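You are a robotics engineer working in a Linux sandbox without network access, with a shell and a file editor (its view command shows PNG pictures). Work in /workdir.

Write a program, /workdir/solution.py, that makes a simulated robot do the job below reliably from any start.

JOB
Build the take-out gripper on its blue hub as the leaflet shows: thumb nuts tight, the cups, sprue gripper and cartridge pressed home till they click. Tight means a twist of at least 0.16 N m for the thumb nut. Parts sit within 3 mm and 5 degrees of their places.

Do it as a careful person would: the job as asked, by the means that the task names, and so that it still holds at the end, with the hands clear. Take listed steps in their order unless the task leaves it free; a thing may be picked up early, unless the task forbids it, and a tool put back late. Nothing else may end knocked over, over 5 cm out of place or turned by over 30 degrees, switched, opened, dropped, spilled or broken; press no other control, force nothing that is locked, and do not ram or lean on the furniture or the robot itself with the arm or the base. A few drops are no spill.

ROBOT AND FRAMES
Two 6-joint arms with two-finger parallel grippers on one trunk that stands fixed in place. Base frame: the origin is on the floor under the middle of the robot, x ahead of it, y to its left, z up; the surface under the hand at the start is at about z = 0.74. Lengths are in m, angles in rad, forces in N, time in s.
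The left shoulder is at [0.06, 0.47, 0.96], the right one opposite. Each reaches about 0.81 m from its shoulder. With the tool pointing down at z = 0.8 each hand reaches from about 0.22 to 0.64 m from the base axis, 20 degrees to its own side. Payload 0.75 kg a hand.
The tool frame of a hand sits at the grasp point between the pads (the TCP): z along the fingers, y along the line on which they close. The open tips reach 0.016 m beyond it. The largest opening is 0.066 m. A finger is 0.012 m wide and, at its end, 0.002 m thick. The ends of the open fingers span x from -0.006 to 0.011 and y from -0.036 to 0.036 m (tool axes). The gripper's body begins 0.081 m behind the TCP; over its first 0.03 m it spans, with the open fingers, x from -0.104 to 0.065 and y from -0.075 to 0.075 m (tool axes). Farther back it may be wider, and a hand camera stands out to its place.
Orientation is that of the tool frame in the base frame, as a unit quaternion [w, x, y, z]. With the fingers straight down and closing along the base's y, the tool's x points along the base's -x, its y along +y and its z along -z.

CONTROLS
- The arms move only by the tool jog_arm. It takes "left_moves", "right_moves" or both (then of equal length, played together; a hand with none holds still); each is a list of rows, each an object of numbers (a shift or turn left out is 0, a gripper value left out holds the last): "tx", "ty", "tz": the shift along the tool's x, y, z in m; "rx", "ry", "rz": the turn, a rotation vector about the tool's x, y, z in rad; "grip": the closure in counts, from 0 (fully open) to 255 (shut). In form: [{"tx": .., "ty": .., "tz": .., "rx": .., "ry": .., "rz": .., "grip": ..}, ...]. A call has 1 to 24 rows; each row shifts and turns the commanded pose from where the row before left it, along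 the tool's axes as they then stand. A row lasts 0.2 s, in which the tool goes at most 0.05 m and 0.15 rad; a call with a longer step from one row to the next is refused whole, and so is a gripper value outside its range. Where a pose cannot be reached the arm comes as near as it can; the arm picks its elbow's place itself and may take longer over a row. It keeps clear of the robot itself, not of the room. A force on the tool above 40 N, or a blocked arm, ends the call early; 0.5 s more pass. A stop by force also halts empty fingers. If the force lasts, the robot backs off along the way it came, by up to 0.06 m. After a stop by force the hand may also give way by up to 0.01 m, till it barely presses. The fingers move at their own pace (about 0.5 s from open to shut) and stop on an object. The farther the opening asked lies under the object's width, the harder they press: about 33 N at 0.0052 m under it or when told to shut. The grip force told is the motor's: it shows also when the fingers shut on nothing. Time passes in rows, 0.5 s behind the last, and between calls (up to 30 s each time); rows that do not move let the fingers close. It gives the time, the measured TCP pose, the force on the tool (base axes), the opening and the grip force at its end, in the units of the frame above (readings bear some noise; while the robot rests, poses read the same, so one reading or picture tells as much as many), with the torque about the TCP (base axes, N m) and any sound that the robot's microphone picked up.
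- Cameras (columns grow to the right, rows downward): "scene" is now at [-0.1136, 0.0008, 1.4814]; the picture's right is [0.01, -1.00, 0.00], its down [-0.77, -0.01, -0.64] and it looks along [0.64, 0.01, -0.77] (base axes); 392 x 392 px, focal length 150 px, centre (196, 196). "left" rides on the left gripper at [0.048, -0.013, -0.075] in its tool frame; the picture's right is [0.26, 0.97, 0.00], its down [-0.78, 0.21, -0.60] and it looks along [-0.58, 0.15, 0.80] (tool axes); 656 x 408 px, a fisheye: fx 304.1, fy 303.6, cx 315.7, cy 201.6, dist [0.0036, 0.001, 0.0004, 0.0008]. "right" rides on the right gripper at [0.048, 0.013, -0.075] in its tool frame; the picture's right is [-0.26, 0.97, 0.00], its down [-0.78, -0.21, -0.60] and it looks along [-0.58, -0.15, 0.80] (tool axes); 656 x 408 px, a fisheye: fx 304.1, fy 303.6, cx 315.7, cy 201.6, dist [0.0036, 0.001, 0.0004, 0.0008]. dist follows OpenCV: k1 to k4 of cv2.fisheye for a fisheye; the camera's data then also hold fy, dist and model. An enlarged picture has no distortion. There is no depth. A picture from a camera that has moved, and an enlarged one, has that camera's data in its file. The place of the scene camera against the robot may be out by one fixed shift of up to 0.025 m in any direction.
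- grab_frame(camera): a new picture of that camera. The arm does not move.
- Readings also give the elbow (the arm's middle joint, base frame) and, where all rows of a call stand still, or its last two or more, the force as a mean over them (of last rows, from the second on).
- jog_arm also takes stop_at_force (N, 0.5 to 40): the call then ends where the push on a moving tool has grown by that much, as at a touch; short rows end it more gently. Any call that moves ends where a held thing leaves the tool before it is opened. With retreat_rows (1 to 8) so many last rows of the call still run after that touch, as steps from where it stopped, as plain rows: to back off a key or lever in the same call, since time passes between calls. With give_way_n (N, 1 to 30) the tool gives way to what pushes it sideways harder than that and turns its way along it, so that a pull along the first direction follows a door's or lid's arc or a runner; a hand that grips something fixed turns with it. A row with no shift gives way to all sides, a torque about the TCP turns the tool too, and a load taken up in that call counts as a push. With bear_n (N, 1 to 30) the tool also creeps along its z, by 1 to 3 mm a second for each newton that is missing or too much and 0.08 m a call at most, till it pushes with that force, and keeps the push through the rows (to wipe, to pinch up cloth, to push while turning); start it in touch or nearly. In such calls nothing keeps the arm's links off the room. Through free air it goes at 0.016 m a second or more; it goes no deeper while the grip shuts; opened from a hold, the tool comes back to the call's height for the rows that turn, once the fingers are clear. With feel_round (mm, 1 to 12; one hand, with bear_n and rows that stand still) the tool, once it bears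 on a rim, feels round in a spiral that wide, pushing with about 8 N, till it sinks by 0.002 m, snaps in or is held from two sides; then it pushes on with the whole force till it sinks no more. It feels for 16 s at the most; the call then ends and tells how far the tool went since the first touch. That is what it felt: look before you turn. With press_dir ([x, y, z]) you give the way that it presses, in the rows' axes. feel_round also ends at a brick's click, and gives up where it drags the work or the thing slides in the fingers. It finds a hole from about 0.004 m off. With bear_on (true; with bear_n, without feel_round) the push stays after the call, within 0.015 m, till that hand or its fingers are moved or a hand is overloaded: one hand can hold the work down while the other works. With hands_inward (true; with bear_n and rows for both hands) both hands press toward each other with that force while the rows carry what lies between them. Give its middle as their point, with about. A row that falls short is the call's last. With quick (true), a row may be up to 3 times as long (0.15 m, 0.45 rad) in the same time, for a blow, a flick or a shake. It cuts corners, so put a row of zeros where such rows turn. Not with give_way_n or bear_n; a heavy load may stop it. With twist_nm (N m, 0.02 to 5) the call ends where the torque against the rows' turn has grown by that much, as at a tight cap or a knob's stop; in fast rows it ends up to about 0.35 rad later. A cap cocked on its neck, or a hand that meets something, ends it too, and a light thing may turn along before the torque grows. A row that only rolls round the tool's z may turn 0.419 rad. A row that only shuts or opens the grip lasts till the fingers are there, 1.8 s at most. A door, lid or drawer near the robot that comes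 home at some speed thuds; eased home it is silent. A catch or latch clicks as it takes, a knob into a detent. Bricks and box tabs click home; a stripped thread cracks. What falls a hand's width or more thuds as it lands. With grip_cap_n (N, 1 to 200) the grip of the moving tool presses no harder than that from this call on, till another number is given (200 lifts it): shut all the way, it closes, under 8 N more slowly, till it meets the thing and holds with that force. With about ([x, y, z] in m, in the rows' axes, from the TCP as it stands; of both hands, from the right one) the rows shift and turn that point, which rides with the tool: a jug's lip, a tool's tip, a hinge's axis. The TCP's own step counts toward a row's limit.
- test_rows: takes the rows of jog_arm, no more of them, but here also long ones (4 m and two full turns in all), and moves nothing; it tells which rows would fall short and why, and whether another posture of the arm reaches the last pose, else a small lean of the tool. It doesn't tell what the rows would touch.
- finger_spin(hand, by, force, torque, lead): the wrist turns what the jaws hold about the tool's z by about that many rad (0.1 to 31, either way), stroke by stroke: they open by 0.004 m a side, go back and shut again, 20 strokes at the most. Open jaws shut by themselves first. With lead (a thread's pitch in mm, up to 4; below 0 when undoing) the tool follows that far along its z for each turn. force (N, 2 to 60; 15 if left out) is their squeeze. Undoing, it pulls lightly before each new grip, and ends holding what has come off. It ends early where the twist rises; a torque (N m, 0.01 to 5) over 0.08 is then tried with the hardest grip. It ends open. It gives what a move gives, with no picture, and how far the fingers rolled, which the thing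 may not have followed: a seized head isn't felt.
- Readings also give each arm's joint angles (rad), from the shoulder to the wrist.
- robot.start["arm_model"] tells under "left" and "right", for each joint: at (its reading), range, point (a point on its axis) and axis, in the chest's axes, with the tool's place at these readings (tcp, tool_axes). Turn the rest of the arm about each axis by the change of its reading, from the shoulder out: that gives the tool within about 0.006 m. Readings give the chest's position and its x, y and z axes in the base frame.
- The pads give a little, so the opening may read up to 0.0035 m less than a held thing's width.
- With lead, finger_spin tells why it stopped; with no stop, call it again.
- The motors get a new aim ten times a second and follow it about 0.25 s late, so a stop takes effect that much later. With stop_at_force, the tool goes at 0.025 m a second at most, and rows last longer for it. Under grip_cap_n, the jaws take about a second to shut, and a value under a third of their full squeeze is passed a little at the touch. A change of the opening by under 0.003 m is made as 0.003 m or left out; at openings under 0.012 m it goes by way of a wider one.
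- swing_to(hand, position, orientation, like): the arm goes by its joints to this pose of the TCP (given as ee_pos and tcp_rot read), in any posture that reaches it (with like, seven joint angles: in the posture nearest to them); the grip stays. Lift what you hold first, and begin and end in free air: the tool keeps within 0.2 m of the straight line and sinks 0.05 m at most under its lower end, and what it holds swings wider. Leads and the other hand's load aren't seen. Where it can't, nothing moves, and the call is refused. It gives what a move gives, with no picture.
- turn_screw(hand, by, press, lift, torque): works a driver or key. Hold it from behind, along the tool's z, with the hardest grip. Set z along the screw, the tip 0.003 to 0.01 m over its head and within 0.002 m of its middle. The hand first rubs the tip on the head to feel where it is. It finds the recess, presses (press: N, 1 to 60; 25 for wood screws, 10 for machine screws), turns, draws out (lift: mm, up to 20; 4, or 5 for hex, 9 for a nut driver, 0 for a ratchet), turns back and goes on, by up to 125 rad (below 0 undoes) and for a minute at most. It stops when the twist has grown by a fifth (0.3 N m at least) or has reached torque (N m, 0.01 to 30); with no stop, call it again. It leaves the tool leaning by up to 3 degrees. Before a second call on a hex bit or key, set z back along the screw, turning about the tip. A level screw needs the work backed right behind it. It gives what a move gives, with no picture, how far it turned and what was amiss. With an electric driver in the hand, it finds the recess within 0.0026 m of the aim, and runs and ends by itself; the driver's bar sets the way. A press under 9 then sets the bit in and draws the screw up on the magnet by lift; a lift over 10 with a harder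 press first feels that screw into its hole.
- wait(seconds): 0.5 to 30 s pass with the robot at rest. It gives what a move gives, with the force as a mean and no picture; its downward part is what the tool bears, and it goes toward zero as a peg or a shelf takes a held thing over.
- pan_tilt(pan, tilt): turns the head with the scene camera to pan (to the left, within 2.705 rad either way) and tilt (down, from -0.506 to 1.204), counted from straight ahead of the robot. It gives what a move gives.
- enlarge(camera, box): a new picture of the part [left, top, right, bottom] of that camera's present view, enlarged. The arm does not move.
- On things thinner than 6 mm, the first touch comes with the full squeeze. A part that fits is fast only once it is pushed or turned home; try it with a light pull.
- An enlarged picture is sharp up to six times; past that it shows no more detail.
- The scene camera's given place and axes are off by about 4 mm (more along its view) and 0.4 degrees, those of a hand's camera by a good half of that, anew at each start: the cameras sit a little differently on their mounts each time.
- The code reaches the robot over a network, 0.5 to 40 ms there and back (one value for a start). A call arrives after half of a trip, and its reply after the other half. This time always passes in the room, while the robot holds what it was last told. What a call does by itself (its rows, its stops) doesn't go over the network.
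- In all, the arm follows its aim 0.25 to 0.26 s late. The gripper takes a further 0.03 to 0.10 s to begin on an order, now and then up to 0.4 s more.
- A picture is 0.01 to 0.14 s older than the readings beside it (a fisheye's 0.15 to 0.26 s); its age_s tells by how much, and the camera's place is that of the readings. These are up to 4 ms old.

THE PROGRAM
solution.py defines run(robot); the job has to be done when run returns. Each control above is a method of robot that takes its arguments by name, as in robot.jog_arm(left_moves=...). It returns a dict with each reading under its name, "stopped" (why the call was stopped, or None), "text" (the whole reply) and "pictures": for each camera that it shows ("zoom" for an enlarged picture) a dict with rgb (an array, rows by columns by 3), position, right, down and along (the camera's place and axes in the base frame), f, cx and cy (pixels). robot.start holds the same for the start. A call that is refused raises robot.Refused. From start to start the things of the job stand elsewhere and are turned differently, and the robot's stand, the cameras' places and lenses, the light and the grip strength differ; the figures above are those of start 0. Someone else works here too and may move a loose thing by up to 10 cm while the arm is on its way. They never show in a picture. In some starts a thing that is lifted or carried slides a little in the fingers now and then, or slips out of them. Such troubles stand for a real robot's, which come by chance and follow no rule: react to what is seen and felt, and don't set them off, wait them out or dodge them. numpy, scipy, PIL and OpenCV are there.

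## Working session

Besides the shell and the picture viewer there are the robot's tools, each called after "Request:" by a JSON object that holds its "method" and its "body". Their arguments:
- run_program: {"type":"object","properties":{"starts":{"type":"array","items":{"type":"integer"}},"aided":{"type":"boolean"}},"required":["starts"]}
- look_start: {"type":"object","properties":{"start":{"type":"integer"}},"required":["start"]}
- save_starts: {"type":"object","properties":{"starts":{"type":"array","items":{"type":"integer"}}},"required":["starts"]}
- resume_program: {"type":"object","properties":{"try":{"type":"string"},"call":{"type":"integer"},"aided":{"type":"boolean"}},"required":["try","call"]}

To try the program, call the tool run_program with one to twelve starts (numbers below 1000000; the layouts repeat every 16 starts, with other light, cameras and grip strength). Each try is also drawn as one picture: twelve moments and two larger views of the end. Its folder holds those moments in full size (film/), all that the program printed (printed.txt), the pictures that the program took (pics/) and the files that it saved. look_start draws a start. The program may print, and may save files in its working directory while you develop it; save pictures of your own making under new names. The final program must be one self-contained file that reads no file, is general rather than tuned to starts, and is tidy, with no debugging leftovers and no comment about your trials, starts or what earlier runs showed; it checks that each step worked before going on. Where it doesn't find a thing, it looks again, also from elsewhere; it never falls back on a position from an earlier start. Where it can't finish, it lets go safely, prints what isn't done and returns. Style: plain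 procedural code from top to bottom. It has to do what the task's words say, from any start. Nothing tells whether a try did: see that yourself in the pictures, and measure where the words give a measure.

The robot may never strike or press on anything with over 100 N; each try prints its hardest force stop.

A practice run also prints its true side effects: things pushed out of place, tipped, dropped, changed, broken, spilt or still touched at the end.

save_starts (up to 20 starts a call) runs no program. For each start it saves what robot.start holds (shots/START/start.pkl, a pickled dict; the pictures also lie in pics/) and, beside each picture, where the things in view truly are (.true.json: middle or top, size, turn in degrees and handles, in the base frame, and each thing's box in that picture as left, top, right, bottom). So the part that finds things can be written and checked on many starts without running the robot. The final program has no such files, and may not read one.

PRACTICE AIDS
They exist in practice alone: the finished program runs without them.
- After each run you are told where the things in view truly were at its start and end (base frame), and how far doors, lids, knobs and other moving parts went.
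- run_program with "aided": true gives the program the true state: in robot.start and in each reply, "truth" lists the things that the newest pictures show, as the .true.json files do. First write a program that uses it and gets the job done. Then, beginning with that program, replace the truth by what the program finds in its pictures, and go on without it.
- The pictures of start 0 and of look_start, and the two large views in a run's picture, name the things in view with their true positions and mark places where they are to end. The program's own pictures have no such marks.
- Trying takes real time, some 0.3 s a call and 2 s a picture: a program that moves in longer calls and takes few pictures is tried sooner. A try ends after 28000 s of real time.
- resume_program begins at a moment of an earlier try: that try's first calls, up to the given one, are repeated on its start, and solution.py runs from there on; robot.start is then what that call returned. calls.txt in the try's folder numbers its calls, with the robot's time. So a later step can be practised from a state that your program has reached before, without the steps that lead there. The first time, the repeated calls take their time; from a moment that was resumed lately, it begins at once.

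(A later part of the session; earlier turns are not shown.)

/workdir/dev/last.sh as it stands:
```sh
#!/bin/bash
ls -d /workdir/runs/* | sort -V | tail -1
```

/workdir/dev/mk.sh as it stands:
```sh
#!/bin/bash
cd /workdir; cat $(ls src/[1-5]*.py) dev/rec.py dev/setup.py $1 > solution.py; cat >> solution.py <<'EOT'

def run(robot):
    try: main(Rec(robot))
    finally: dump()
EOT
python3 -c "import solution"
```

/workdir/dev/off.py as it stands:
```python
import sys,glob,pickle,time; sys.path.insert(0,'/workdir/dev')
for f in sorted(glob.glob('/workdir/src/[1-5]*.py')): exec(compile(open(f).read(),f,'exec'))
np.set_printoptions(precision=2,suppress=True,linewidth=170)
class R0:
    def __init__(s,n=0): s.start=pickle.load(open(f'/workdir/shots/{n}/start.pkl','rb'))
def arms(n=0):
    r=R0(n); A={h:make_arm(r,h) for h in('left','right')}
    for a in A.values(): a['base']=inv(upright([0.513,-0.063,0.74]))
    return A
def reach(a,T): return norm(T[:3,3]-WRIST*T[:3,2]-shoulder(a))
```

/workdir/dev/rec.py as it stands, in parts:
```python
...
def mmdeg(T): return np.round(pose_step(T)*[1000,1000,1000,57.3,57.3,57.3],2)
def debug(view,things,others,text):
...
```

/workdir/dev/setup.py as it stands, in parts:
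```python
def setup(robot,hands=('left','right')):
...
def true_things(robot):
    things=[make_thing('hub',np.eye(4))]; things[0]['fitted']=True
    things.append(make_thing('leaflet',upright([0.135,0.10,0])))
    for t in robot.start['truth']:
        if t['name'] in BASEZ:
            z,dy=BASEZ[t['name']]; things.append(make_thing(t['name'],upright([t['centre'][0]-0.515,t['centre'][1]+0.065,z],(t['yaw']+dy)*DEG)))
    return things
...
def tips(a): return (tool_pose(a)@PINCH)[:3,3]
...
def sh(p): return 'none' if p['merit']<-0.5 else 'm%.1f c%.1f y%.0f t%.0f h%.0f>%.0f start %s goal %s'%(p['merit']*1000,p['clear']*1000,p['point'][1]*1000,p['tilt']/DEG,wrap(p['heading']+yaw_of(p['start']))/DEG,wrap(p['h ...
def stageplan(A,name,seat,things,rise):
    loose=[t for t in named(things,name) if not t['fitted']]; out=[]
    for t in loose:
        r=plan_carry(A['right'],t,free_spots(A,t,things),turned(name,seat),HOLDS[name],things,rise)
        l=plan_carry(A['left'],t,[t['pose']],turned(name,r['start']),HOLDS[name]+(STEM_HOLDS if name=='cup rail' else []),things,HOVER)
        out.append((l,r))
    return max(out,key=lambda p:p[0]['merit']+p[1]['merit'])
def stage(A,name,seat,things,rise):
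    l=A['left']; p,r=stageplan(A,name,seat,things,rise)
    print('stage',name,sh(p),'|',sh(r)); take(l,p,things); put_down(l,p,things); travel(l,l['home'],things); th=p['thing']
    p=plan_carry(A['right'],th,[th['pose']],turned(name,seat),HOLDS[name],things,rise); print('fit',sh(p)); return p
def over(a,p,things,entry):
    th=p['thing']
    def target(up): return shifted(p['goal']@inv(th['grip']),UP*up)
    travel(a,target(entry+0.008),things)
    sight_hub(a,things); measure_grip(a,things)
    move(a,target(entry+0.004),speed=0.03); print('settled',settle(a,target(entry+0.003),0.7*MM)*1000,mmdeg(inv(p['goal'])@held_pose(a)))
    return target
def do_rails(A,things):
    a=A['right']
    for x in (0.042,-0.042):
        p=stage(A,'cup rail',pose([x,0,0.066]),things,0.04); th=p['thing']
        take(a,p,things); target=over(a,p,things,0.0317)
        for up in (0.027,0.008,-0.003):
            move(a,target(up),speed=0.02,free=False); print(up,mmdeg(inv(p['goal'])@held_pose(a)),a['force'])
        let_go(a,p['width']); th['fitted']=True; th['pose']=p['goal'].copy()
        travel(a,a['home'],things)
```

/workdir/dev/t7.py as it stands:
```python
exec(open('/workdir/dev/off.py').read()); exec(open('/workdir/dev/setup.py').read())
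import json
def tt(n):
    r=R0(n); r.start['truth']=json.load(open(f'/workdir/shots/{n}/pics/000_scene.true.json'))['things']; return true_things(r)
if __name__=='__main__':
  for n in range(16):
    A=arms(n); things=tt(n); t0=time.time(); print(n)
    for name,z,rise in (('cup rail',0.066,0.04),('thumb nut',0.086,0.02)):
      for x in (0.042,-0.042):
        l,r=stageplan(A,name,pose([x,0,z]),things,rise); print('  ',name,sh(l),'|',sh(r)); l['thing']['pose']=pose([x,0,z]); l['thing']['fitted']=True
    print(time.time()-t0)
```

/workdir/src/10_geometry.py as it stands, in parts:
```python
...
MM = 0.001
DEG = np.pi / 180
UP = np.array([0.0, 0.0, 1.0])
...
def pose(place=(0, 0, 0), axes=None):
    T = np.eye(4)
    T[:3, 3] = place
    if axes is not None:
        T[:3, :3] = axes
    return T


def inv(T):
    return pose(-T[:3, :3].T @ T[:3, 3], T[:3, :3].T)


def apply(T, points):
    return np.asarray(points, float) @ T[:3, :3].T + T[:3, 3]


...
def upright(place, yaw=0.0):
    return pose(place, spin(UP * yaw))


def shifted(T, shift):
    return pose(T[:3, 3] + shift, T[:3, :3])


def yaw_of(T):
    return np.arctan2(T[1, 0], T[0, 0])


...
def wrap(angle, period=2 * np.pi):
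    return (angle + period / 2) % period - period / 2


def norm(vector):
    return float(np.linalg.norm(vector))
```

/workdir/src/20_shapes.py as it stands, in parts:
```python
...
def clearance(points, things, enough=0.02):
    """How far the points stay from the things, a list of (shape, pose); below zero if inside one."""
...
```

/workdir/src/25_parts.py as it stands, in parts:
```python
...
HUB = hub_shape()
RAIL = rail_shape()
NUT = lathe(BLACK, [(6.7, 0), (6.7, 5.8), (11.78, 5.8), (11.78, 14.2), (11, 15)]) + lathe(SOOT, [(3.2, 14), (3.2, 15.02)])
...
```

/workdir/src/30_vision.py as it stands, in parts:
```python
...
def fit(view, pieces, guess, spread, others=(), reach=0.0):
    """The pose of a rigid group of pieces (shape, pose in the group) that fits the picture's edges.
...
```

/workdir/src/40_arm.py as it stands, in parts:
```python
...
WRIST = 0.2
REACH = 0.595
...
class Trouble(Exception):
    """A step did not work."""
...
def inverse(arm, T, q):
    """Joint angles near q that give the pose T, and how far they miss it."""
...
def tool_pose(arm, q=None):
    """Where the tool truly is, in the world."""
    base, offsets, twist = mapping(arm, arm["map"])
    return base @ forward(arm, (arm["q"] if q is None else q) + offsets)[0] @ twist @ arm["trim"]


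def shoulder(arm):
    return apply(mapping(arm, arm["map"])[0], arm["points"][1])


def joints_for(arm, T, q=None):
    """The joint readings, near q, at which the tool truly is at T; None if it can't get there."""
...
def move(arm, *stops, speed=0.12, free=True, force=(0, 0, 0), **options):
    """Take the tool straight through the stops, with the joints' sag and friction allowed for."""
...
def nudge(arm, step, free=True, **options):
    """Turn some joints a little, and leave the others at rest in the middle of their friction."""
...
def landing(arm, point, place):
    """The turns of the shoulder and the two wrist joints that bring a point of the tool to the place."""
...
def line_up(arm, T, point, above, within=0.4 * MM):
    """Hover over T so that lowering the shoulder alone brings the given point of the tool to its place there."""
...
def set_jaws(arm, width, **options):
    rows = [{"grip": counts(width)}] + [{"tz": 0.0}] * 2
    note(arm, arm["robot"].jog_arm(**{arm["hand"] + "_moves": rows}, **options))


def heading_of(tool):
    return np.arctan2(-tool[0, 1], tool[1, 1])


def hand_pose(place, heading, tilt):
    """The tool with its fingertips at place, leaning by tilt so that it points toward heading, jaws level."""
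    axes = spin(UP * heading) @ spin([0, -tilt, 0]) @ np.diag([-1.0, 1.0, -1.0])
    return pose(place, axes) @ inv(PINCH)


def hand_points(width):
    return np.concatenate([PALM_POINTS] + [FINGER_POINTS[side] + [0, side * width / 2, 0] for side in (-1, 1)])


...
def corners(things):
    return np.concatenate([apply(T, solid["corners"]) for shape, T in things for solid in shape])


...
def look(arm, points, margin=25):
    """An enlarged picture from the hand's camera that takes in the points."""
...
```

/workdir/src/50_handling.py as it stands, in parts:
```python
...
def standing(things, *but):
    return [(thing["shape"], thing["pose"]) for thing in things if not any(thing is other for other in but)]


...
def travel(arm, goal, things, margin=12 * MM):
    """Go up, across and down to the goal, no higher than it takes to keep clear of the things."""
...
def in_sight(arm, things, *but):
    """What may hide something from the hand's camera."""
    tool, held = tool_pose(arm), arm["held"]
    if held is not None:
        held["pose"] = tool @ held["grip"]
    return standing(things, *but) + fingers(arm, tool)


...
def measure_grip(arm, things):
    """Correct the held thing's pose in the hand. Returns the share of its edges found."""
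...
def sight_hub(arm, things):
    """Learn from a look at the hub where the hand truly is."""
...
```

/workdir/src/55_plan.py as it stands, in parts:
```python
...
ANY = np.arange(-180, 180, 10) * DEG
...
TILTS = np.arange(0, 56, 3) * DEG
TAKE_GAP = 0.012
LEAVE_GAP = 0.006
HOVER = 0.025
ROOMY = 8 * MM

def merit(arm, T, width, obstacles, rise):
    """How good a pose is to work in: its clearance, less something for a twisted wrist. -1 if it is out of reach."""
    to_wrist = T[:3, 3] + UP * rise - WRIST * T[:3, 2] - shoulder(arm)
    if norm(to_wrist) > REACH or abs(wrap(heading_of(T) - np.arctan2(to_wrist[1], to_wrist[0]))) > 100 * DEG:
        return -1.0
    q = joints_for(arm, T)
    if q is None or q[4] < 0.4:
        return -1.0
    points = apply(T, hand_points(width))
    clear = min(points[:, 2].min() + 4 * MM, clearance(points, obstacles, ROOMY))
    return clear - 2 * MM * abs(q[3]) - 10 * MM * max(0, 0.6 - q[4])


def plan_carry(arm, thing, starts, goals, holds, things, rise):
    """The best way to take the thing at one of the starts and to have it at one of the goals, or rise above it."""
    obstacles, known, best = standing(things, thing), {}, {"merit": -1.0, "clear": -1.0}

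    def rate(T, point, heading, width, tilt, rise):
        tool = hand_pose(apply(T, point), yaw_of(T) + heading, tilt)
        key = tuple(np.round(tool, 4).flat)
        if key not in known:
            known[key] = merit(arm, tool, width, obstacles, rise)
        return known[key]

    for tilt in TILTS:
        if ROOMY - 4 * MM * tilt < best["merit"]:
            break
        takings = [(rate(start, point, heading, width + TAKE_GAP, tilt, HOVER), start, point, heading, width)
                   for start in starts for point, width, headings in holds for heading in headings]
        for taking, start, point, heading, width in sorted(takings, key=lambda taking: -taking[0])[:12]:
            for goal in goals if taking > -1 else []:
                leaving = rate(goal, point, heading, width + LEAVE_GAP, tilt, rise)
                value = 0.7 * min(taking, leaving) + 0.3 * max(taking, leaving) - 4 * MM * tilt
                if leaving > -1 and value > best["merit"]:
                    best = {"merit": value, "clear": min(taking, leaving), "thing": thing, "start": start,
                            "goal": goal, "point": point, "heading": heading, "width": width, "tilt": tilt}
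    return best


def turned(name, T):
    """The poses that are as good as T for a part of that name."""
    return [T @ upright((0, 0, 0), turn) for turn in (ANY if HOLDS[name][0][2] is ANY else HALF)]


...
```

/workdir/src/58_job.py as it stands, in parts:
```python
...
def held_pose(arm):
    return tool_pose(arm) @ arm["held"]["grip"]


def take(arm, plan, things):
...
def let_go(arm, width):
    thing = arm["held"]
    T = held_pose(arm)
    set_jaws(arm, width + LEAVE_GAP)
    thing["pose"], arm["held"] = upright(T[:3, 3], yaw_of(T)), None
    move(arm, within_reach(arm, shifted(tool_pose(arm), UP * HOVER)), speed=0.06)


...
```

```bash
cd /workdir; python3 - <<'E'
s=open('src/55_plan.py').read()
a=s.index('def merit'); b=s.index('def turned')
s=s[:a]+'''def merit(arm, T, width, obstacles, rise):
    """How good a pose is to work in: its clearance, less something for a twisted wrist. -1 if it is out of reach."""
    to_wrist = T[:3, 3] + UP * rise - WRIST * T[:3, 2] - shoulder(arm)
    aside = abs(wrap(heading_of(T) - np.arctan2(to_wrist[1], to_wrist[0])))
    q = joints_for(arm, T) if norm(to_wrist) < REACH and aside < 95 * DEG else None
    if q is None or q[4] < 0.4:
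        return -1.0
    points = apply(T, hand_points(width))
    clear = min(points[:, 2].min() + 4 * MM, clearance(points, obstacles, ROOMY))
    return clear - (abs(q[3]) + 0.5 * aside + 10 * max(0, 0.6 - q[4])) * MM


def plan_carry(arm, thing, starts, goals, holds, things, rise):
    """The best way to take the thing at one of the starts and to have it at one of the goals, or rise above it."""
    obstacles, known, best = standing(things, thing), {}, {"merit": -1.0, "clear": -1.0}
    ways = [(point, width, heading) for point, width, headings in holds for heading in headings]

    def best_of(poses, way, tilt, gap, rise):
        point, width, heading = way
        rated = []
        for T in poses:
            place, bearing = apply(T, point), round(wrap(yaw_of(T) + heading + 1e-6), 4)
            key = (*np.round(place, 4), bearing, tilt, gap)
            if key not in known:
                known[key] = merit(arm, hand_pose(place, bearing, tilt), width + gap, obstacles, rise)
            rated.append(known[key])
        return max(rated), poses[int(np.argmax(rated))]

    for tilt in TILTS:
        for way in ways if ROOMY - 4 * MM * tilt > best["merit"] else []:
            leaving, goal = best_of(goals, way, tilt, LEAVE_GAP, rise)
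            if leaving > -1 and 0.7 * leaving + 0.3 * ROOMY - 4 * MM * tilt > best["merit"]:
                taking, start = best_of(starts, way, tilt, TAKE_GAP, HOVER)
                value = 0.7 * min(taking, leaving) + 0.3 * max(taking, leaving) - 4 * MM * tilt
                if taking > -1 and value > best["merit"]:
                    best = {"merit": value, "clear": min(taking, leaving), "thing": thing, "start": start,
                            "goal": goal, "point": way[0], "width": way[1], "heading": way[2], "tilt": tilt}
    return best


def plan_strokes(arm, place, width, obstacles):
    """The tilt and the two headings between which the hand can turn a nut at that place the farthest."""
    best = (0.0, 0.0, 0.0, 0.0)
    for tilt in TILTS[:11]:
        merits = np.array([merit(arm, hand_pose(place, heading, tilt), width, obstacles, 0) for heading in ANY])
        for first in range(len(ANY)):
            for last in range(first + 2, min(first + 10, len(ANY))):
                if merits[first:last + 1].min() > 1.5 * MM and min(merits[first], merits[last]) > 5.5 * MM:
                    value = (last - first) * MM + merits[first:last + 1].min() - 4 * MM * tilt
                    best = max(best, (value, tilt, ANY[last], ANY[first]))
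    return best[1:]


'''+s[b:]
open('src/55_plan.py','w').write(s)
s=open('src/58_job.py').read()
s+='''

SEARCH = np.array([(0, 0), (0, 0), (0, 0), (1, 0), (-1, 0), (0, 1), (0, -1), (1, 1), (-1, -1), (1, -1), (-1, 1)]) * MM


def height_over(arm, goal):
    return held_pose(arm)[2, 3] - goal[2, 3]


def enter(arm, plan, things, entry):
    """Bring the held part over its seat and lower it till it has entered; it meets the seat at the height entry."""
    thing, goal = plan["thing"], plan["goal"]
    travel(arm, shifted(goal @ inv(thing["grip"]), UP * (entry + 0.010)), things)
    for attempt, (x, y) in enumerate(SEARCH):
        if attempt % 2 == 0:
            sight_hub(arm, things)
            measure_grip(arm, things)
        mouth, point = shifted(goal, [x, y, entry]), thing["grip"][:3, 3]
        line_up(arm, mouth @ inv(thing["grip"]), point, 0.004)
        print("lined up", mmdeg(inv(goal) @ held_pose(arm)))
        for _ in range(2):
            nudge(arm, landing(arm, point, mouth[:3, 3] - UP * 0.005) * [0, 1, 0, 0, 0, 0], free=False)
            print("  landed", mmdeg(inv(goal) @ held_pose(arm)), arm["force"])
            if height_over(arm, goal) < entry - 2.5 * MM:
                return
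        move(arm, shifted(goal @ inv(thing["grip"]), UP * (entry + 0.006)), speed=0.05, free=False)
    raise Trouble("the %s would not enter its seat" % thing["name"])


def arc(arm, centre, first, last, tilt, rise=0.0, **options):
    """Turn the hand about the upright line through centre, rising by so much half way."""
    shares = np.linspace(0, 1, int(abs(last - first) / (7 * DEG)) + 2)[1:]
    stops = [hand_pose(centre + UP * rise * np.sin(np.pi * s), first + s * (last - first), tilt) for s in shares]
    return move(arm, *stops, speed=0.1, **options)
'''
open('src/58_job.py','w').write(s)
s=open('dev/setup.py').read()
s=s[:s.index('def over')]+'''def do_rails(A,things):
    a=A['right']
    for x in (0.042,-0.042):
        p=stage(A,'cup rail',pose([x,0,0.066]),things,0.04); th=p['thing']
        take(a,p,things); enter(a,p,things,0.0317)
        for up in (0.008,-0.003):
            move(a,shifted(p['goal']@inv(th['grip']),UP*up),speed=0.02,free=False); print(up,mmdeg(inv(p['goal'])@held_pose(a)),a['force'])
        let_go(a,p['width']); th['fitted']=True; th['pose']=p['goal'].copy()
        travel(a,a['home'],things)
'''
open('dev/setup.py','w').write(s)
E
cat > dev/e6.py <<'E'
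def j6(a):
    qa=inverse(a,a['aim'],a['q'])[0]; return (a['q']-qa)*1000
def main(robot):
    A=setup(robot); a=A['right']; l=A['left']; things=true_things(robot)
    do_rails(A,things)
    for x in (0.042,-0.042):
        seat=pose([x,0,0.086]); c=np.array([x,0,0.086+0.0115])
        p=stage(A,'thumb nut',seat,things,0.02); th=p['thing']
        take(a,p,things); enter(a,p,things,0.0117)
        move(a,shifted(p['goal']@inv(th['grip']),UP*0.003),speed=0.02,free=False); print(mmdeg(inv(p['goal'])@held_pose(a)),a['force'])
        set_jaws(a,0.0236+0.006); a['held']=None
        tilt,h0,h1=plan_strokes(a,c,0.0236,standing(things,th)); print('strokes',tilt/DEG,h0/DEG,h1/DEG)
        move(a,hand_pose(c,h0,tilt))
        for k in range(32):
            if k%3==0:
                th['pose']=pose([x,0,0.089]); v=look(a,corners(standing([th])))
                T,s,_=fit(v,[(NUT,np.eye(4))],th['pose'],[1*MM,1*MM,3*MM,.01,.01,.01],in_sight(a,things,th),3*MM); debug(v,[(NUT,T)],in_sight(a,things,th),'nut %.2f %s'%(s,T[:3,3]*1000))
            set_jaws(a,0,grip_cap_n=12)
            st=arc(a,c-UP*0.002,h0,h1,tilt,free=False,rests=3)
            print(k,'turned',st,'tips',tips(a)*1000,'h %.1f'%(heading_of(tool_pose(a))/DEG),'F',a['force'],'T',a['torque'],'lag',j6(a),a['width'],a['squeeze'])
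            set_jaws(a,0.0236+0.006)
            arc(a,c,h1,h0,tilt,0.007)
        set_jaws(a,0,grip_cap_n=200)
        for d in range(2,42,3):
            move(a,hand_pose(c,h0-d*DEG,tilt),free=False,rests=3)
            print(d,'tips',tips(a)*1000,'h %.1f'%(heading_of(tool_pose(a))/DEG),'F',a['force'],'T',a['torque'],'lag',j6(a),a['width'],a['squeeze'])
        set_jaws(a,0.0236+0.006); th['pose']=seat; th['fitted']=True
        travel(a,a['home'],things)
E
dev/mk.sh dev/e6.py; python3 - <<'E'
exec(open('/workdir/dev/t7.py').read().split("if __name__")[0])
A=arms(0); things=tt(0); t0=time.time()
for name,z,rise in (('cup rail',0.066,0.04),('thumb nut',0.086,0.02)):
  for x in (0.042,-0.042):
    l,r=stageplan(A,name,pose([x,0,z]),things,rise); print('  ',name,sh(l),'|',sh(r),time.time()-t0); l['thing']['pose']=pose([x,0,z]); l['thing']['fitted']=True
    if name=='thumb nut': print(np.array(plan_strokes(A['right'],np.array([x,0,0.0975]),0.0236,standing(things,l['thing'])))/DEG)
E
```

```text
   cup rail m7.9 c7.9 y44 t0 h-45>-40 start [0.03 0.21] goal [-0.15  0.07  0.  ] | m2.4 c3.1 y0 t27 h100>90 start [-0.15  0.07] goal [0.04 0.   0.07] 1.1111814975738525
   cup rail m7.5 c7.9 y44 t6 h-37>-60 start [0.08 0.2 ] goal [-0.21  0.07  0.  ] | m6.4 c5.7 y0 t0 h70>90 start [-0.21  0.07] goal [-0.04  0.    0.07] 1.8168189525604248
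   thumb nut m8.0 c8.0 y0 t0 h-43>-60 start [-0.09  0.21] goal [-0.18  0.07  0.  ] | m5.1 c5.6 y0 t18 h60>60 start [-0.18  0.07] goal [0.04 0.   0.09] 4.812914848327637
[ 24.  10. -10.]
   thumb nut m8.0 c8.0 y0 t0 h-44>-70 start [-0.03  0.15] goal [-0.21  0.01  0.  ] | m7.5 c7.4 y0 t0 h60>50 start [-0.21  0.01] goal [-0.04  0.    0.09] 6.2948997020721436
[  3. 100.  10.]
```

```bash
cd /workdir; cat > dev/t9.py <<'E'
exec(open('/workdir/dev/off.py').read())
a=arms(0)['right']; a['base']=inv(upright([0.515,-0.065,0.74]))
obs=[(HUB,np.eye(4)),(RAIL,pose([0.042,0,0.066])),(RAIL,pose([-0.042,0,0.066]))]
for z,w in ((0.0975,0.023),(0.100,0.023),(0.105,0.029)):
  print(z,w); hs=np.arange(-20,101,10); print('   ',' '.join('%11d'%h for h in hs))
  for tilt in range(14,28,2):
    row=[]
    for h in hs:
        T=hand_pose([0.042,0,z],h*DEG,tilt*DEG)
        row.append('%5.1f/%5.0f'%(1000*clearance(apply(T,hand_points(w)),obs),reach(a,T)*1000))
    print('%3d'%tilt,' '.join(row))
E
python3 dev/t9.py
```

```text
0.0975 0.023
            -20         -10           0          10          20          30          40          50          60          70          80          90         100
 14   5.5/  624   5.5/  617   5.6/  610   5.5/  605   5.5/  602   4.5/  599   4.4/  599   5.5/  600   5.6/  602   5.5/  606   5.5/  611   5.6/  618   5.5/  625
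 16   5.5/  620   5.5/  612   5.5/  605   5.5/  599   5.5/  595   4.1/  592   3.5/  591   5.2/  592   5.5/  595   5.5/  600   5.5/  606   5.5/  613   5.5/  622
 18   5.3/  617   5.4/  607   5.4/  599   5.4/  593   5.3/  588   3.7/  585   2.4/  584   4.3/  585   5.4/  588   5.4/  594   5.4/  600   5.4/  609   5.4/  618
 20   5.0/  613   5.3/  603   5.3/  594   5.3/  586   5.0/  581   3.4/  577   1.4/  576   3.3/  578   5.3/  582   5.3/  587   5.3/  595   5.3/  605   5.3/  615
 22   5.1/  610   5.1/  599   5.2/  588   5.1/  580   5.1/  574   3.0/  570   0.5/  569   2.4/  571   4.6/  575   5.1/  581   5.1/  590   5.2/  600   5.1/  612
 24   5.0/  607   5.0/  594   5.1/  583   5.0/  574   5.0/  567   2.7/  563  -0.2/  562   1.6/  564   3.6/  568   5.0/  575   5.0/  585   5.1/  596   5.0/  609
 26   4.9/  604   4.9/  590   4.9/  578   4.9/  568   4.9/  561   1.9/  556   0.0/  555   0.8/  557   2.7/  562   4.9/  569   4.9/  580   4.9/  592   4.9/  606
0.1 0.023
            -20         -10           0          10          20          30          40          50          60          70          80          90         100
 14   5.9/  624   7.1/  617   7.2/  611   7.1/  606   5.9/  602   5.0/  600   5.0/  599   6.9/  600   7.2/  602   7.1/  606   7.1/  612   7.2/  618   7.1/  625
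 16   5.9/  621   7.1/  612   7.1/  605   7.1/  599   5.9/  595   4.7/  592   4.0/  592   6.1/  593   7.1/  596   7.1/  600   7.1/  606   7.1/  614   7.1/  622
 18   5.9/  617   7.0/  608   7.0/  600   7.0/  593   5.9/  588   4.4/  585   2.9/  584   5.4/  585   7.0/  589   7.0/  594   7.0/  601   7.0/  609   7.0/  619
 20   6.0/  614   6.8/  603   6.9/  594   6.8/  587   6.0/  581   4.0/  578   2.0/  577   4.6/  578   6.9/  582   6.8/  588   6.8/  596   6.9/  605   6.8/  616
 22   6.0/  611   6.7/  599   6.8/  589   6.7/  580   6.0/  574   3.3/  571   1.1/  570   3.8/  571   6.6/  575   6.7/  582   6.7/  590   6.8/  601   6.7/  613
 24   6.0/  607   6.6/  595   6.6/  584   6.6/  574   6.0/  568   2.9/  564   0.4/  562   3.0/  564   5.1/  569   6.6/  576   6.6/  585   6.6/  597   6.6/  610
 26   5.9/  604   6.5/  590   6.5/  578   6.5/  568   5.9/  561   2.8/  556  -0.0/  555   2.1/  557   3.9/  562   5.9/  570   6.5/  580   6.5/  593   6.5/  607
0.105 0.029
            -20         -10           0          10          20          30          40          50          60          70          80          90         100
 14   5.3/  625   7.8/  618   8.5/  611   7.8/  606   5.3/  603   5.3/  600   5.3/  600   8.5/  601  11.7/  603  11.6/  607  11.6/  612  11.7/  619  11.6/  626
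 16   5.3/  621   7.8/  613   8.4/  606   7.8/  600   5.3/  596   4.7/  593   4.7/  592   7.7/  593  11.1/  596  11.6/  601  11.6/  607  11.7/  614  11.6/  623
 18   5.5/  618   7.9/  608   8.5/  600   7.9/  594   5.5/  589   4.1/  586   4.1/  585   6.9/  586  10.3/  589  11.6/  595  11.6/  602  11.7/  610  11.6/  619
 20   5.3/  614   7.9/  604   8.6/  595   7.9/  587   5.3/  582   3.5/  579   3.5/  578   6.1/  579   9.4/  583  10.9/  588  11.6/  596  11.7/  606  11.6/  616
 22   5.6/  611   7.6/  600   8.7/  589   7.6/  581   5.6/  575   2.8/  571   2.8/  570   5.3/  572   8.6/  576  10.0/  582  11.6/  591  11.7/  601  11.6/  613
 24   5.1/  608   7.3/  595   8.7/  584   7.3/  575   5.1/  568   2.1/  564   2.1/  563   4.6/  565   7.8/  569   9.1/  576  11.5/  586  11.6/  597  11.5/  610
 26   4.8/  605   7.7/  591   8.6/  579   7.7/  569   4.8/  562   1.9/  557   1.3/  556   3.6/  558   7.1/  563   8.3/  570  11.1/  581  11.6/  593  11.1/  607
```

```bash
cd /workdir; sed -i 's/min(merits\[first\], merits\[last\]) > 5.5 \* MM/min(merits[first], merits[last]) > 4 * MM/' src/55_plan.py; dev/mk.sh dev/e6.py
```

```text
(no output)
```

Request:
{"method": "run_program", "body": {"starts": [0], "aided": true}}

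```text
start 0: the program crashed; ended at 525 s after 375 calls; force stops 0; side effects: rail nut is still touched; picture: runs/016_start0/film.png
truly, at the start (base frame, m): cup rail middle [0.547, 0.144, 0.771], turned -85.0 degrees; cup rail middle [0.592, 0.13, 0.771], turned -87.0 degrees; thumb nut middle [0.424, 0.143, 0.747], turned -73.0 degrees; suction cup middle [0.513, -0.211, 0.763], turned -86.0 degrees; suction cup middle [0.518, -0.275, 0.763], turned -86.0 degrees; thumb nut middle [0.487, 0.082, 0.747], turned -64.0 degrees; suction cup middle [0.577, -0.207, 0.763], turned -86.0 degrees; suction cup middle [0.581, -0.271, 0.763], turned -86.0 degrees; sprue gripper middle [0.375, -0.142, 0.78], turned -89.0 degrees; vacuum cartridge middle [0.376, -0.21, 0.771], turned -89.0 degrees; parts block middle [0.376, -0.176, 0.749], turned -89.0 degrees; peg board middle [0.547, -0.241, 0.748], turned -86.0 degrees
truly, at the end (base frame, m): cup rail middle [0.557, -0.065, 0.837], turned -90.0 degrees; cup rail middle [0.473, -0.065, 0.837], turned -90.0 degrees; thumb nut middle [0.557, -0.065, 0.838], turned 50.0 degrees; suction cup middle [0.513, -0.211, 0.763], turned -86.0 degrees; suction cup middle [0.518, -0.275, 0.763], turned -86.0 degrees; thumb nut middle [0.487, 0.082, 0.747], turned -64.0 degrees; suction cup middle [0.577, -0.207, 0.763], turned -86.0 degrees; suction cup middle [0.581, -0.271, 0.763], turned -86.0 degrees; sprue gripper middle [0.375, -0.142, 0.78], turned -89.0 degrees; vacuum cartridge middle [0.376, -0.21, 0.771], turned -89.0 degrees; gripper leaflet middle [0.738, 0.037, 0.873], turned -92.0 degrees; peg board middle [0.547, -0.241, 0.748], turned -86.0 degrees; parts block middle [0.376, -0.176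, 0.749], turned -89.0 degrees; scrap tray middle [0.525, 0.44, 0.755], turned -90.0 degrees; filter block middle [0.485, 0.565, 0.749], turned -90.0 degrees

28 turned None tips [42.98 -1.42 98.14] h -9.9 F [-7.13 -8.34  1.17] T [0.14 0.07 0.08] lag [-6.61  5.94 23.9   0.18  2.19 -6.68] 0.0229 9.9
29 turned None tips [42.51 -1.25 97.07] h -9.8 F [-5.48 -6.93  0.33] T [ 0.05 -0.01  0.06] lag [ -6.8    8.04  22.34   3.34   3.39 -10.26] 0.0233 10.2
  [357] nut 0.77 [40.87 -0.71 92.07]
30 turned None tips [41.79 -1.14 95.98] h -10.2 F [-5.02 -5.16  2.32] T [ 0.04 -0.06 -0.02] lag [-4.05 13.84 15.02 -1.83 10.96 -1.66] 0.0229 9.3
31 turned None tips [42.76 -1.38 97.43] h -9.9 F [-5.88 -7.12  0.01] T [0.02 0.06 0.07] lag [-5.66  5.67 27.25 -2.33 -0.19 -4.49] 0.0231 10.0
2 tips [42.3  -1.21 97.21] h 8.1 F [-6.08 -6.65 -0.29] T [ 0.13 -0.04  0.09] lag [ -7.44  15.11  12.29   6.71  11.69 -11.3 ] 0.0227 33.0
5 tips [42.3  -1.36 97.16] h 5.1 F [-6.39 -7.19  0.31] T [0.22 0.09 0.07] lag [-7.06 11.41 20.79  3.68  3.97 -8.6 ] 0.0227 32.8
8 tips [42.24 -1.3  97.09] h 1.9 F [-6.98 -7.37 -0.12] T [0.22 0.14 0.07] lag [-6.03 11.02 22.53  0.5   2.67 -2.42] 0.0227 33.1
11 tips [42.28 -1.32 97.13] h -0.9 F [-7.45 -8.05 -0.26] T [ 0.08 -0.03  0.1 ] lag [ -7.11  17.38   8.47   6.15  14.66 -12.92] 0.0227 33.1
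14 tips [42.18 -1.31 97.05] h -3.9 F [-5.59 -7.26 -0.14] T [0.2  0.12 0.06] lag [-6.39 11.37 21.92  2.58  3.22 -7.64] 0.0227 32.4
17 tips [42.24 -1.29 96.99] h -7.3 F [-6.16 -7.96  0.31] T [ 0.13 -0.02 -0.01] lag [-5.07 16.55 12.5  -0.84 10.94 -1.97] 0.0227 33.2
20 tips [42.25 -1.29 97.02] h -10.1 F [-7.15 -8.31 -0.05] T [ 0.23 -0.01  0.11] lag [ -6.46  22.24  -0.07   4.88  19.69 -11.24] 0.0227 32.5
23 tips [42.3  -1.27 97.  ] h -12.9 F [-5.84 -7.27 -0.06] T [0.02 0.1  0.03] lag [-5.62 13.13 19.63  0.46  4.52 -6.66] 0.0227 32.9
26 tips [42.76 -0.78 96.8 ] h -16.4 F [-6.63 -7.77  0.1 ] T [ 0.28 -0.1   0.03] lag [ -5.64  47.32 -48.7   -3.58  43.91 -14.46] 0.0227 33.1
Traceback (most recent call last):
  File "solution.py", line 1119, in run
    try: main(Rec(robot))
         ~~~~^^^^^^^^^^^^
  File "solution.py", line 1113, in main
    move(a,hand_pose(c,h0-d*DEG,tilt),free=False,rests=3)
    ~~~~^^^^^^^^^^^^^^^^^^^^^^^^^^^^^^^^^^^^^^^^^^^^^^^^^
  File "solution.py", line 585, in move
    raise Trouble("the %s hand cannot reach its next pose" % arm["hand"])
<run_path>.Trouble: the right hand cannot reach its next pose
```

```bash
cd /workdir; d=$(dev/last.sh); tail -n +13 $d/printed.txt | cut -c1-190
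```

```text
stage cup rail m7.9 c7.9 y44 t0 h-45>-40 start [0.03 0.21] goal [-0.15  0.07  0.  ] | m2.4 c3.1 y0 t27 h100>90 start [-0.15  0.07] goal [0.04 0.   0.07]
  [26] locate cup rail 0.88 [ 0.21 -0.3  -1.59  0.26  0.45  0.03]
closed 0.0132 33.0 [ 0.07 -0.02  0.37] [-2.36  1.47  2.19]
lifted 0.0132 [ 0.3 -1.7 -3.6]
  [32] grip cup rail 0.88 [-0.98  0.27  0.93  0.2   0.98 -0.29] sd [0.2  0.09 0.35 0.09 0.22 0.07]
down [ 0.97  0.08 -2.03  0.15 -0.05 -0.02] [ 1.5 -0.5  6.2]
fit m2.4 c3.1 y0 t27 h100>90 start [-0.15  0.07] goal [0.04 0.   0.07]
  [42] locate cup rail 0.70 [-0.32  0.34 -1.46 -0.36  0.03 -0.05]
closed 0.0196 32.8 [-0.52  1.03  1.12] [-1.27 -1.53 -0.25]
lifted 0.0196 [ 2.2  2.8 -4.2]
  [47] grip cup rail 0.70 [-1.35  0.13 -0.61 -0.59  0.22  0.08] sd [0.03 0.04 0.04 0.05 0.04 0.04]
  [49] hub 0.83 [ 0.61 -0.31  0.12 -0.03 -0.31 -0.03]
  [50] grip cup rail 0.56 [ 0.03 -0.2  -0.03  0.31  0.   -0.23] sd [0.03 0.04 0.05 0.05 0.05 0.05]
lined up [ 2.12  1.68 44.18 -0.42  0.91  2.51]
  landed [ 2.67  2.08 32.61 -0.63  1.39  2.49] [1.4 1.4 0.2]
  landed [ 4.81  4.09 31.69 -0.27  1.06  2.43] [2.7 1.6 1.3]
lined up [ 3.37  2.01 40.11 -0.79  1.26  2.35]
  landed [ 3.43  2.03 31.75 -1.05  1.66  2.52] [-6.5 -5.2 -1.1]
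  landed [ 4.38  3.06 32.08 -0.99  1.88  2.53] [-6.  -4.1 -1.6]
  [85] hub 0.07 [-0.42 -0.32  0.13 -0.09 -0.1  -0.13]
  [86] grip cup rail 0.54 [-0.02  0.03 -0.01 -0.03  0.03  0.02] sd [0.03 0.04 0.05 0.05 0.05 0.05]
lined up [ 0.83  0.48 38.14 -0.54  0.43  0.63]
  landed [ 1.62  0.58 33.51 -0.58  0.37  0.6 ] [0.9 0.6 0.5]
  landed [ 0.31 -0.01 27.71 -0.9   0.97  0.7 ] [-2.  -0.7 -1.3]
0.008 [ 0.5   1.09 11.68  0.14  0.1   0.1 ] [ 6.8  3.9 -3.3]
-0.003 [-0.49  0.8   0.14  0.41 -0.05  0.07] [-4.9 -3.2  1.1]
stage cup rail m7.5 c7.9 y44 t6 h-37>-60 start [0.08 0.2 ] goal [-0.21  0.07  0.  ] | m6.3 c5.7 y0 t0 h70>90 start [-0.21  0.07] goal [-0.04  0.    0.07]
  [107] locate cup rail 0.80 [ 0.48  0.03 -2.07  0.22  0.37  0.13]
closed 0.0132 33.3 [-0.67 -0.3  -0.11] [-1.06  0.22  2.9 ]
lifted 0.0132 [-0.9  0.  -3.9]
  [111] grip cup rail 0.91 [-1.14  0.27  0.48  0.07  1.7  -0.25] sd [0.28 0.14 0.46 0.15 0.33 0.07]
down [-0.44  0.39 -2.07  0.04  0.04  0.07] [-0.4  1.3  6.5]
fit m6.3 c5.7 y0 t0 h70>90 start [-0.21  0.07] goal [-0.04  0.    0.07]
  [122] locate cup rail 0.91 [-1.35  0.98 -2.21 -0.27 -0.27 -1.14]
closed 0.0196 33.2 [-0.77 -0.26  0.3 ] [ 0.16  0.24 -0.19]
lifted 0.0196 [-0.3  1.1 -4.3]
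  [133] grip cup rail 0.66 [ 0.01  0.09 -0.36 -0.08  0.27  0.33] sd [0.05 0.04 0.07 0.07 0.07 0.04]
  [135] hub 0.78 [ 1.93 -1.1  -1.2  -0.32 -0.77 -0.46]
  [136] grip cup rail 0.67 [-0.05 -0.13  0.06  0.2  -0.04 -0.08] sd [0.06 0.03 0.07 0.06 0.08 0.04]
lined up [ 1.84  1.27 37.93 -0.99  1.67  0.12]
  landed [ 0.95  0.74 29.75 -1.51  2.28  0.26] [-7.7 -6.6 -0.2]
  landed [ 0.81  0.62 29.8  -1.63  2.42  0.19] [-6.3 -6.2 -0.9]
lined up [ 1.1   0.9  37.84 -0.1  -0.07 -0.04]
  landed [ 0.53  0.09 29.67 -0.83  0.67 -0.04] [-7.7 -6.9 -1.3]
  landed [ 0.45  0.1  29.72 -0.84  0.69 -0.04] [-7.4 -6.3 -0.8]
  [157] hub 0.80 [ 1.72 -0.83 -0.71 -0.18 -0.64 -0.33]
  [158] grip cup rail 0.67 [-0.04 -0.06  0.01  0.03 -0.01  0.03] sd [0.06 0.03 0.08 0.06 0.08 0.04]
lined up [ 0.84  0.63 37.11 -0.78  0.87  0.17]
  landed [-0.83 -0.76 28.62 -1.33  1.45  0.17] [-7.2 -7.3 -2.5]
0.008 [ 0.62  0.38  9.57  0.02 -0.02  0.15] [ 7.4  7.  -0.9]
-0.003 [ 0.45  0.46  0.64  0.07 -0.09  0.11] [ 0.  -0.8  1.6]
stage thumb nut m8.0 c8.0 y0 t0 h-43>-60 start [-0.09  0.21] goal [-0.15  0.07  0.  ] | m5.1 c5.6 y0 t18 h60>60 start [-0.15  0.07] goal [0.04 0.   0.09]
  [174] locate thumb nut 0.87 [ 0.06 -0.12  0.08 -0.07 -0.09  0.  ]
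closed 0.0229 32.4 [-0.09  0.03  0.19] [ 0.24 -0.12  4.52]
lifted 0.0229 [-0.7  0.5 -1.5]
  [178] grip thumb nut 0.89 [-0.15  0.12  0.54  1.21  1.3  -0.  ] sd [0.05 0.02 0.08 0.28 0.27 1.49]
down [ 1.6  -0.27 -0.12  0.13 -0.42 -0.33] [-4.4  6.2  5.1]
fit m5.1 c5.6 y0 t18 h60>60 start [-0.15  0.07] goal [0.04 0.   0.09]
  [188] locate thumb nut 0.85 [ 0.47  1.01 -0.75 -0.49  0.04 -0.  ]
closed 0.0229 33.0 [ 0.36 -0.03  0.14] [-0.24 -0.05  0.71]
lifted 0.0229 [ 0.6  0.8 -1.6]
  [197] grip thumb nut 0.90 [-1.13 -0.24  1.24 -0.15 -2.12  0.05] sd [0.05 0.02 0.09 0.48 0.18 1.42]
  [199] hub 0.78 [ 0.46 -0.22 -0.75 -0.28 -0.29  0.06]
  [200] grip thumb nut 0.93 [ 0.05  0.11 -0.14  2.69  0.07 -0.78] sd [0.04 0.04 0.09 0.47 0.17 1.43]
lined up [-0.91  1.21 21.54  0.42 -2.17  0.63]
  landed [-0.51  0.64 12.6  -0.06 -2.6   0.65] [-0.1 -0.2  1.3]
  landed [-1.26  1.32 11.9  -0.05 -2.56  0.81] [-4.  -2.9  0.2]
lined up [-0.32  0.8  14.24  0.15 -0.12 -0.06]
  landed [ 0.28  1.32  8.98 -0.11 -0.53  0.03] [-3.4 -2.6 -0.9]
[-0.95  2.19 10.36  0.44  0.13 -0.24] [5.4 3.  1.9]
strokes 24.0 10.0 -10.0
  [227] nut 0.79 [41.14 -1.45 93.13]
0 turned None tips [42.83 -1.31 99.61] h -10.2 F [-6.66 -7.29  2.06] T [-0.05  0.12  0.07] lag [-7.26 -2.02 34.66  2.38 -4.72  0.29] 0.0229 9.8
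1 turned None tips [ 44.95  -1.68 102.06] h -10.2 F [-6.91 -7.84  3.72] T [-0.01  0.    0.02] lag [-7.28  7.3  10.21 -5.02 10.03 -4.39] 0.0233 10.4
2 turned None tips [45.35 -1.89 99.66] h -10.2 F [-4.11 -5.07  1.02] T [0.   0.07 0.06] lag [-9.74  8.89 13.92  0.14  3.62 -4.98] 0.0229 9.3
  [240] nut 0.77 [41.47 -0.93 92.56]
3 turned None tips [44.42 -1.59 99.12] h -10.1 F [-6.37 -7.4   1.97] T [0.05 0.   0.08] lag [-8.51 12.45  7.87  1.44 10.34 -8.54] 0.0233 10.4
4 turned None tips [44.53 -1.48 99.77] h -10.3 F [-4.83 -4.68  3.98] T [-0.16  0.19 -0.01] lag [-7.12  9.09 13.73 -3.69  6.1  -2.08] 0.0229 10.1
5 turned None tips [42.64 -1.32 98.46] h -10.0 F [-6.67 -7.49  1.37] T [0.06 0.05 0.07] lag [-6.48  1.58 31.4   0.82 -2.39 -3.44] 0.0231 9.8
  [253] nut 0.80 [41.03 -0.87 92.66]
6 turned None tips [43.93 -1.22 97.22] h -10.4 F [-5.93 -6.66  1.43] T [-0.11  0.18 -0.03] lag [-7.97 17.63  3.21  3.07 12.76 -4.56] 0.0229 10.0
7 turned None tips [42.33 -1.05 97.3 ] h -10.1 F [-8.9  -9.32  1.67] T [0.08 0.   0.08] lag [-7.82 12.17 11.98  9.03 11.33 -9.9 ] 0.0231 10.0
8 turned None tips [42.19 -1.21 98.11] h -10.1 F [-8.63 -8.76  2.09] T [0.05 0.03 0.1 ] lag [-5.92 12.37 10.04  3.1  15.13 -7.86] 0.0233 9.7
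  [266] nut 0.79 [40.69 -1.49 92.86]
9 turned None tips [42.48 -1.35 96.93] h -10.0 F [-5.66 -6.78  1.12] T [-0.07  0.12  0.04] lag [ -7.58  12.3   13.46   6.51  10.4  -10.28] 0.0229 9.7
10 turned None tips [41.84 -1.12 97.26] h -9.9 F [-9.18 -9.27  1.61] T [ 0.06 -0.05  0.04] lag [-5.69  9.49 18.52  3.27  8.78 -8.46] 0.0233 9.8
11 turned None tips [43.36 -1.41 97.85] h -10.2 F [-7.06 -7.93  1.34] T [ 0.13 -0.07  0.04] lag [-7.32 10.8  14.88  1.73  7.29 -4.11] 0.0229 9.9
  [279] nut 0.77 [41.   -0.97 92.32]
12 turned None tips [42.78 -1.35 97.64] h -10.1 F [-7.54 -7.9   1.67] T [0.11 0.05 0.06] lag [-6.61  7.53 22.01  1.36  3.67 -3.99] 0.0233 9.6
13 turned None tips [42.78 -1.42 97.8 ] h -10.3 F [-5.33 -6.1   0.63] T [0.16 0.05 0.04] lag [-6.82  9.73 16.79  2.3   8.05 -2.37] 0.0229 10.1
14 turned None tips [41.19 -1.15 96.43] h -10.0 F [-7.33 -7.82  0.77] T [0.07 0.02 0.07] lag [-4.68  7.43 25.41  1.81  5.37 -4.14] 0.0231 9.7
  [292] nut 0.76 [40.84 -0.66 92.35]
15 turned None tips [40.83 -1.07 97.22] h -9.9 F [-9.87 -9.55  2.23] T [0.06 0.04 0.06] lag [-4.26  2.21 33.27  1.56  1.14 -4.14] 0.0233 9.2
16 turned None tips [41.05 -1.23 95.86] h -10.0 F [-6.97 -7.44  0.43] T [0.   0.09 0.03] lag [-5.28 10.38 20.63  4.48  9.17 -6.19] 0.0229 10.4
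17 turned None tips [41.98 -1.05 97.08] h -10.3 F [-8.48 -9.17  1.94] T [0.06 0.06 0.11] lag [-4.3   9.22 20.88 -1.93  6.46  1.66] 0.0233 9.4
  [305] nut 0.78 [41.03 -1.12 92.83]
18 turned None tips [42.84 -1.25 97.28] h -10.1 F [-6.5 -7.4  0.7] T [0.1  0.   0.07] lag [-7.11 11.17 15.4   3.64  7.74 -7.23] 0.0231 9.8
19 turned None tips [41.03 -0.9  97.15] h -10.1 F [-9.69 -9.88  2.07] T [ 0.09 -0.04  0.05] lag [-5.61 10.1  16.48  7.25 12.48 -7.41] 0.0229 10.1
20 turned None tips [42.59 -1.33 97.1 ] h -10.2 F [-7.43 -8.39  1.14] T [ 0.08 -0.02  0.08] lag [-7.02  9.55 19.08  3.75  5.95 -3.38] 0.0233 10.1
  [318] nut 0.77 [41.04 -0.77 91.96]
21 turned None tips [43.74 -1.52 97.71] h -10.4 F [-6.42 -7.49  1.28] T [0.08 0.07 0.08] lag [-7.67 20.11 -3.54  2.52 20.11 -6.6 ] 0.0229 10.1
22 turned None tips [43.03 -1.15 97.25] h -10.0 F [-9.28 -9.6   2.69] T [ 0.06 -0.01  0.1 ] lag [ -7.45  14.91   7.79   4.95  12.38 -11.02] 0.0233 9.6
23 turned None tips [44.12 -1.35 96.63] h -10.4 F [-5.98 -7.38  0.92] T [-0.06  0.18  0.  ] lag [-7.17 25.03 -9.16  0.25 21.45 -6.37] 0.0229 9.6
  [331] nut 0.76 [40.33 -0.75 92.77]
24 turned None tips [42.72 -1.16 97.9 ] h -9.9 F [-7.96 -8.59  1.74] T [0.07 0.03 0.08] lag [-5.81  9.84 16.81  0.06  7.65 -8.12] 0.0231 9.5
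25 turned None tips [43.69 -1.31 98.36] h -10.2 F [-3.67 -3.77  3.73] T [-0.15  0.18 -0.05] lag [-5.23 15.89  4.62 -5.24 14.58 -4.66] 0.0231 10.3
26 turned None tips [42.47 -1.24 97.3 ] h -10.0 F [-7.43 -8.26  0.78] T [ 0.09 -0.01  0.07] lag [-7.18  9.06 19.12  5.1   6.15 -8.19] 0.0231 9.7
  [344] nut 0.78 [40.54 -0.22 92.25]
27 turned None tips [42.66 -1.3  98.  ] h -10.1 F [-6.73 -7.61  0.68] T [ 0.09 -0.03  0.02] lag [-5.8  12.71 10.48  0.39 13.33 -6.13] 0.0233 9.8
28 turned None tips [42.98 -1.42 98.14] h -9.9 F [-7.13 -8.34  1.17] T [0.14 0.07 0.08] lag [-6.61  5.94 23.9   0.18  2.19 -6.68] 0.0229 9.9
29 turned None tips [42.51 -1.25 97.07] h -9.8 F [-5.48 -6.93  0.33] T [ 0.05 -0.01  0.06] lag [ -6.8    8.04  22.34   3.34   3.39 -10.26] 0.0233 10.2
  [357] nut 0.77 [40.87 -0.71 92.07]
30 turned None tips [41.79 -1.14 95.98] h -10.2 F [-5.02 -5.16  2.32] T [ 0.04 -0.06 -0.02] lag [-4.05 13.84 15.02 -1.83 10.96 -1.66] 0.0229 9.3
31 turned None tips [42.76 -1.38 97.43] h -9.9 F [-5.88 -7.12  0.01] T [0.02 0.06 0.07] lag [-5.66  5.67 27.25 -2.33 -0.19 -4.49] 0.0231 10.0
2 tips [42.3  -1.21 97.21] h 8.1 F [-6.08 -6.65 -0.29] T [ 0.13 -0.04  0.09] lag [ -7.44  15.11  12.29   6.71  11.69 -11.3 ] 0.0227 33.0
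5 tips [42.3  -1.36 97.16] h 5.1 F [-6.39 -7.19  0.31] T [0.22 0.09 0.07] lag [-7.06 11.41 20.79  3.68  3.97 -8.6 ] 0.0227 32.8
8 tips [42.24 -1.3  97.09] h 1.9 F [-6.98 -7.37 -0.12] T [0.22 0.14 0.07] lag [-6.03 11.02 22.53  0.5   2.67 -2.42] 0.0227 33.1
11 tips [42.28 -1.32 97.13] h -0.9 F [-7.45 -8.05 -0.26] T [ 0.08 -0.03  0.1 ] lag [ -7.11  17.38   8.47   6.15  14.66 -12.92] 0.0227 33.1
14 tips [42.18 -1.31 97.05] h -3.9 F [-5.59 -7.26 -0.14] T [0.2  0.12 0.06] lag [-6.39 11.37 21.92  2.58  3.22 -7.64] 0.0227 32.4
17 tips [42.24 -1.29 96.99] h -7.3 F [-6.16 -7.96  0.31] T [ 0.13 -0.02 -0.01] lag [-5.07 16.55 12.5  -0.84 10.94 -1.97] 0.0227 33.2
20 tips [42.25 -1.29 97.02] h -10.1 F [-7.15 -8.31 -0.05] T [ 0.23 -0.01  0.11] lag [ -6.46  22.24  -0.07   4.88  19.69 -11.24] 0.0227 32.5
23 tips [42.3  -1.27 97.  ] h -12.9 F [-5.84 -7.27 -0.06] T [0.02 0.1  0.03] lag [-5.62 13.13 19.63  0.46  4.52 -6.66] 0.0227 32.9
26 tips [42.76 -0.78 96.8 ] h -16.4 F [-6.63 -7.77  0.1 ] T [ 0.28 -0.1   0.03] lag [ -5.64  47.32 -48.7   -3.58  43.91 -14.46] 0.0227 33.1
Traceback (most recent call last):
  File "solution.py", line 1119, in run
    try: main(Rec(robot))
         ~~~~^^^^^^^^^^^^
  File "solution.py", line 1113, in main
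    move(a,hand_pose(c,h0-d*DEG,tilt),free=False,rests=3)
    ~~~~^^^^^^^^^^^^^^^^^^^^^^^^^^^^^^^^^^^^^^^^^^^^^^^^^
  File "solution.py", line 585, in move
    raise Trouble("the %s hand cannot reach its next pose" % arm["hand"])
<run_path>.Trouble: the right hand cannot reach its next pose
```

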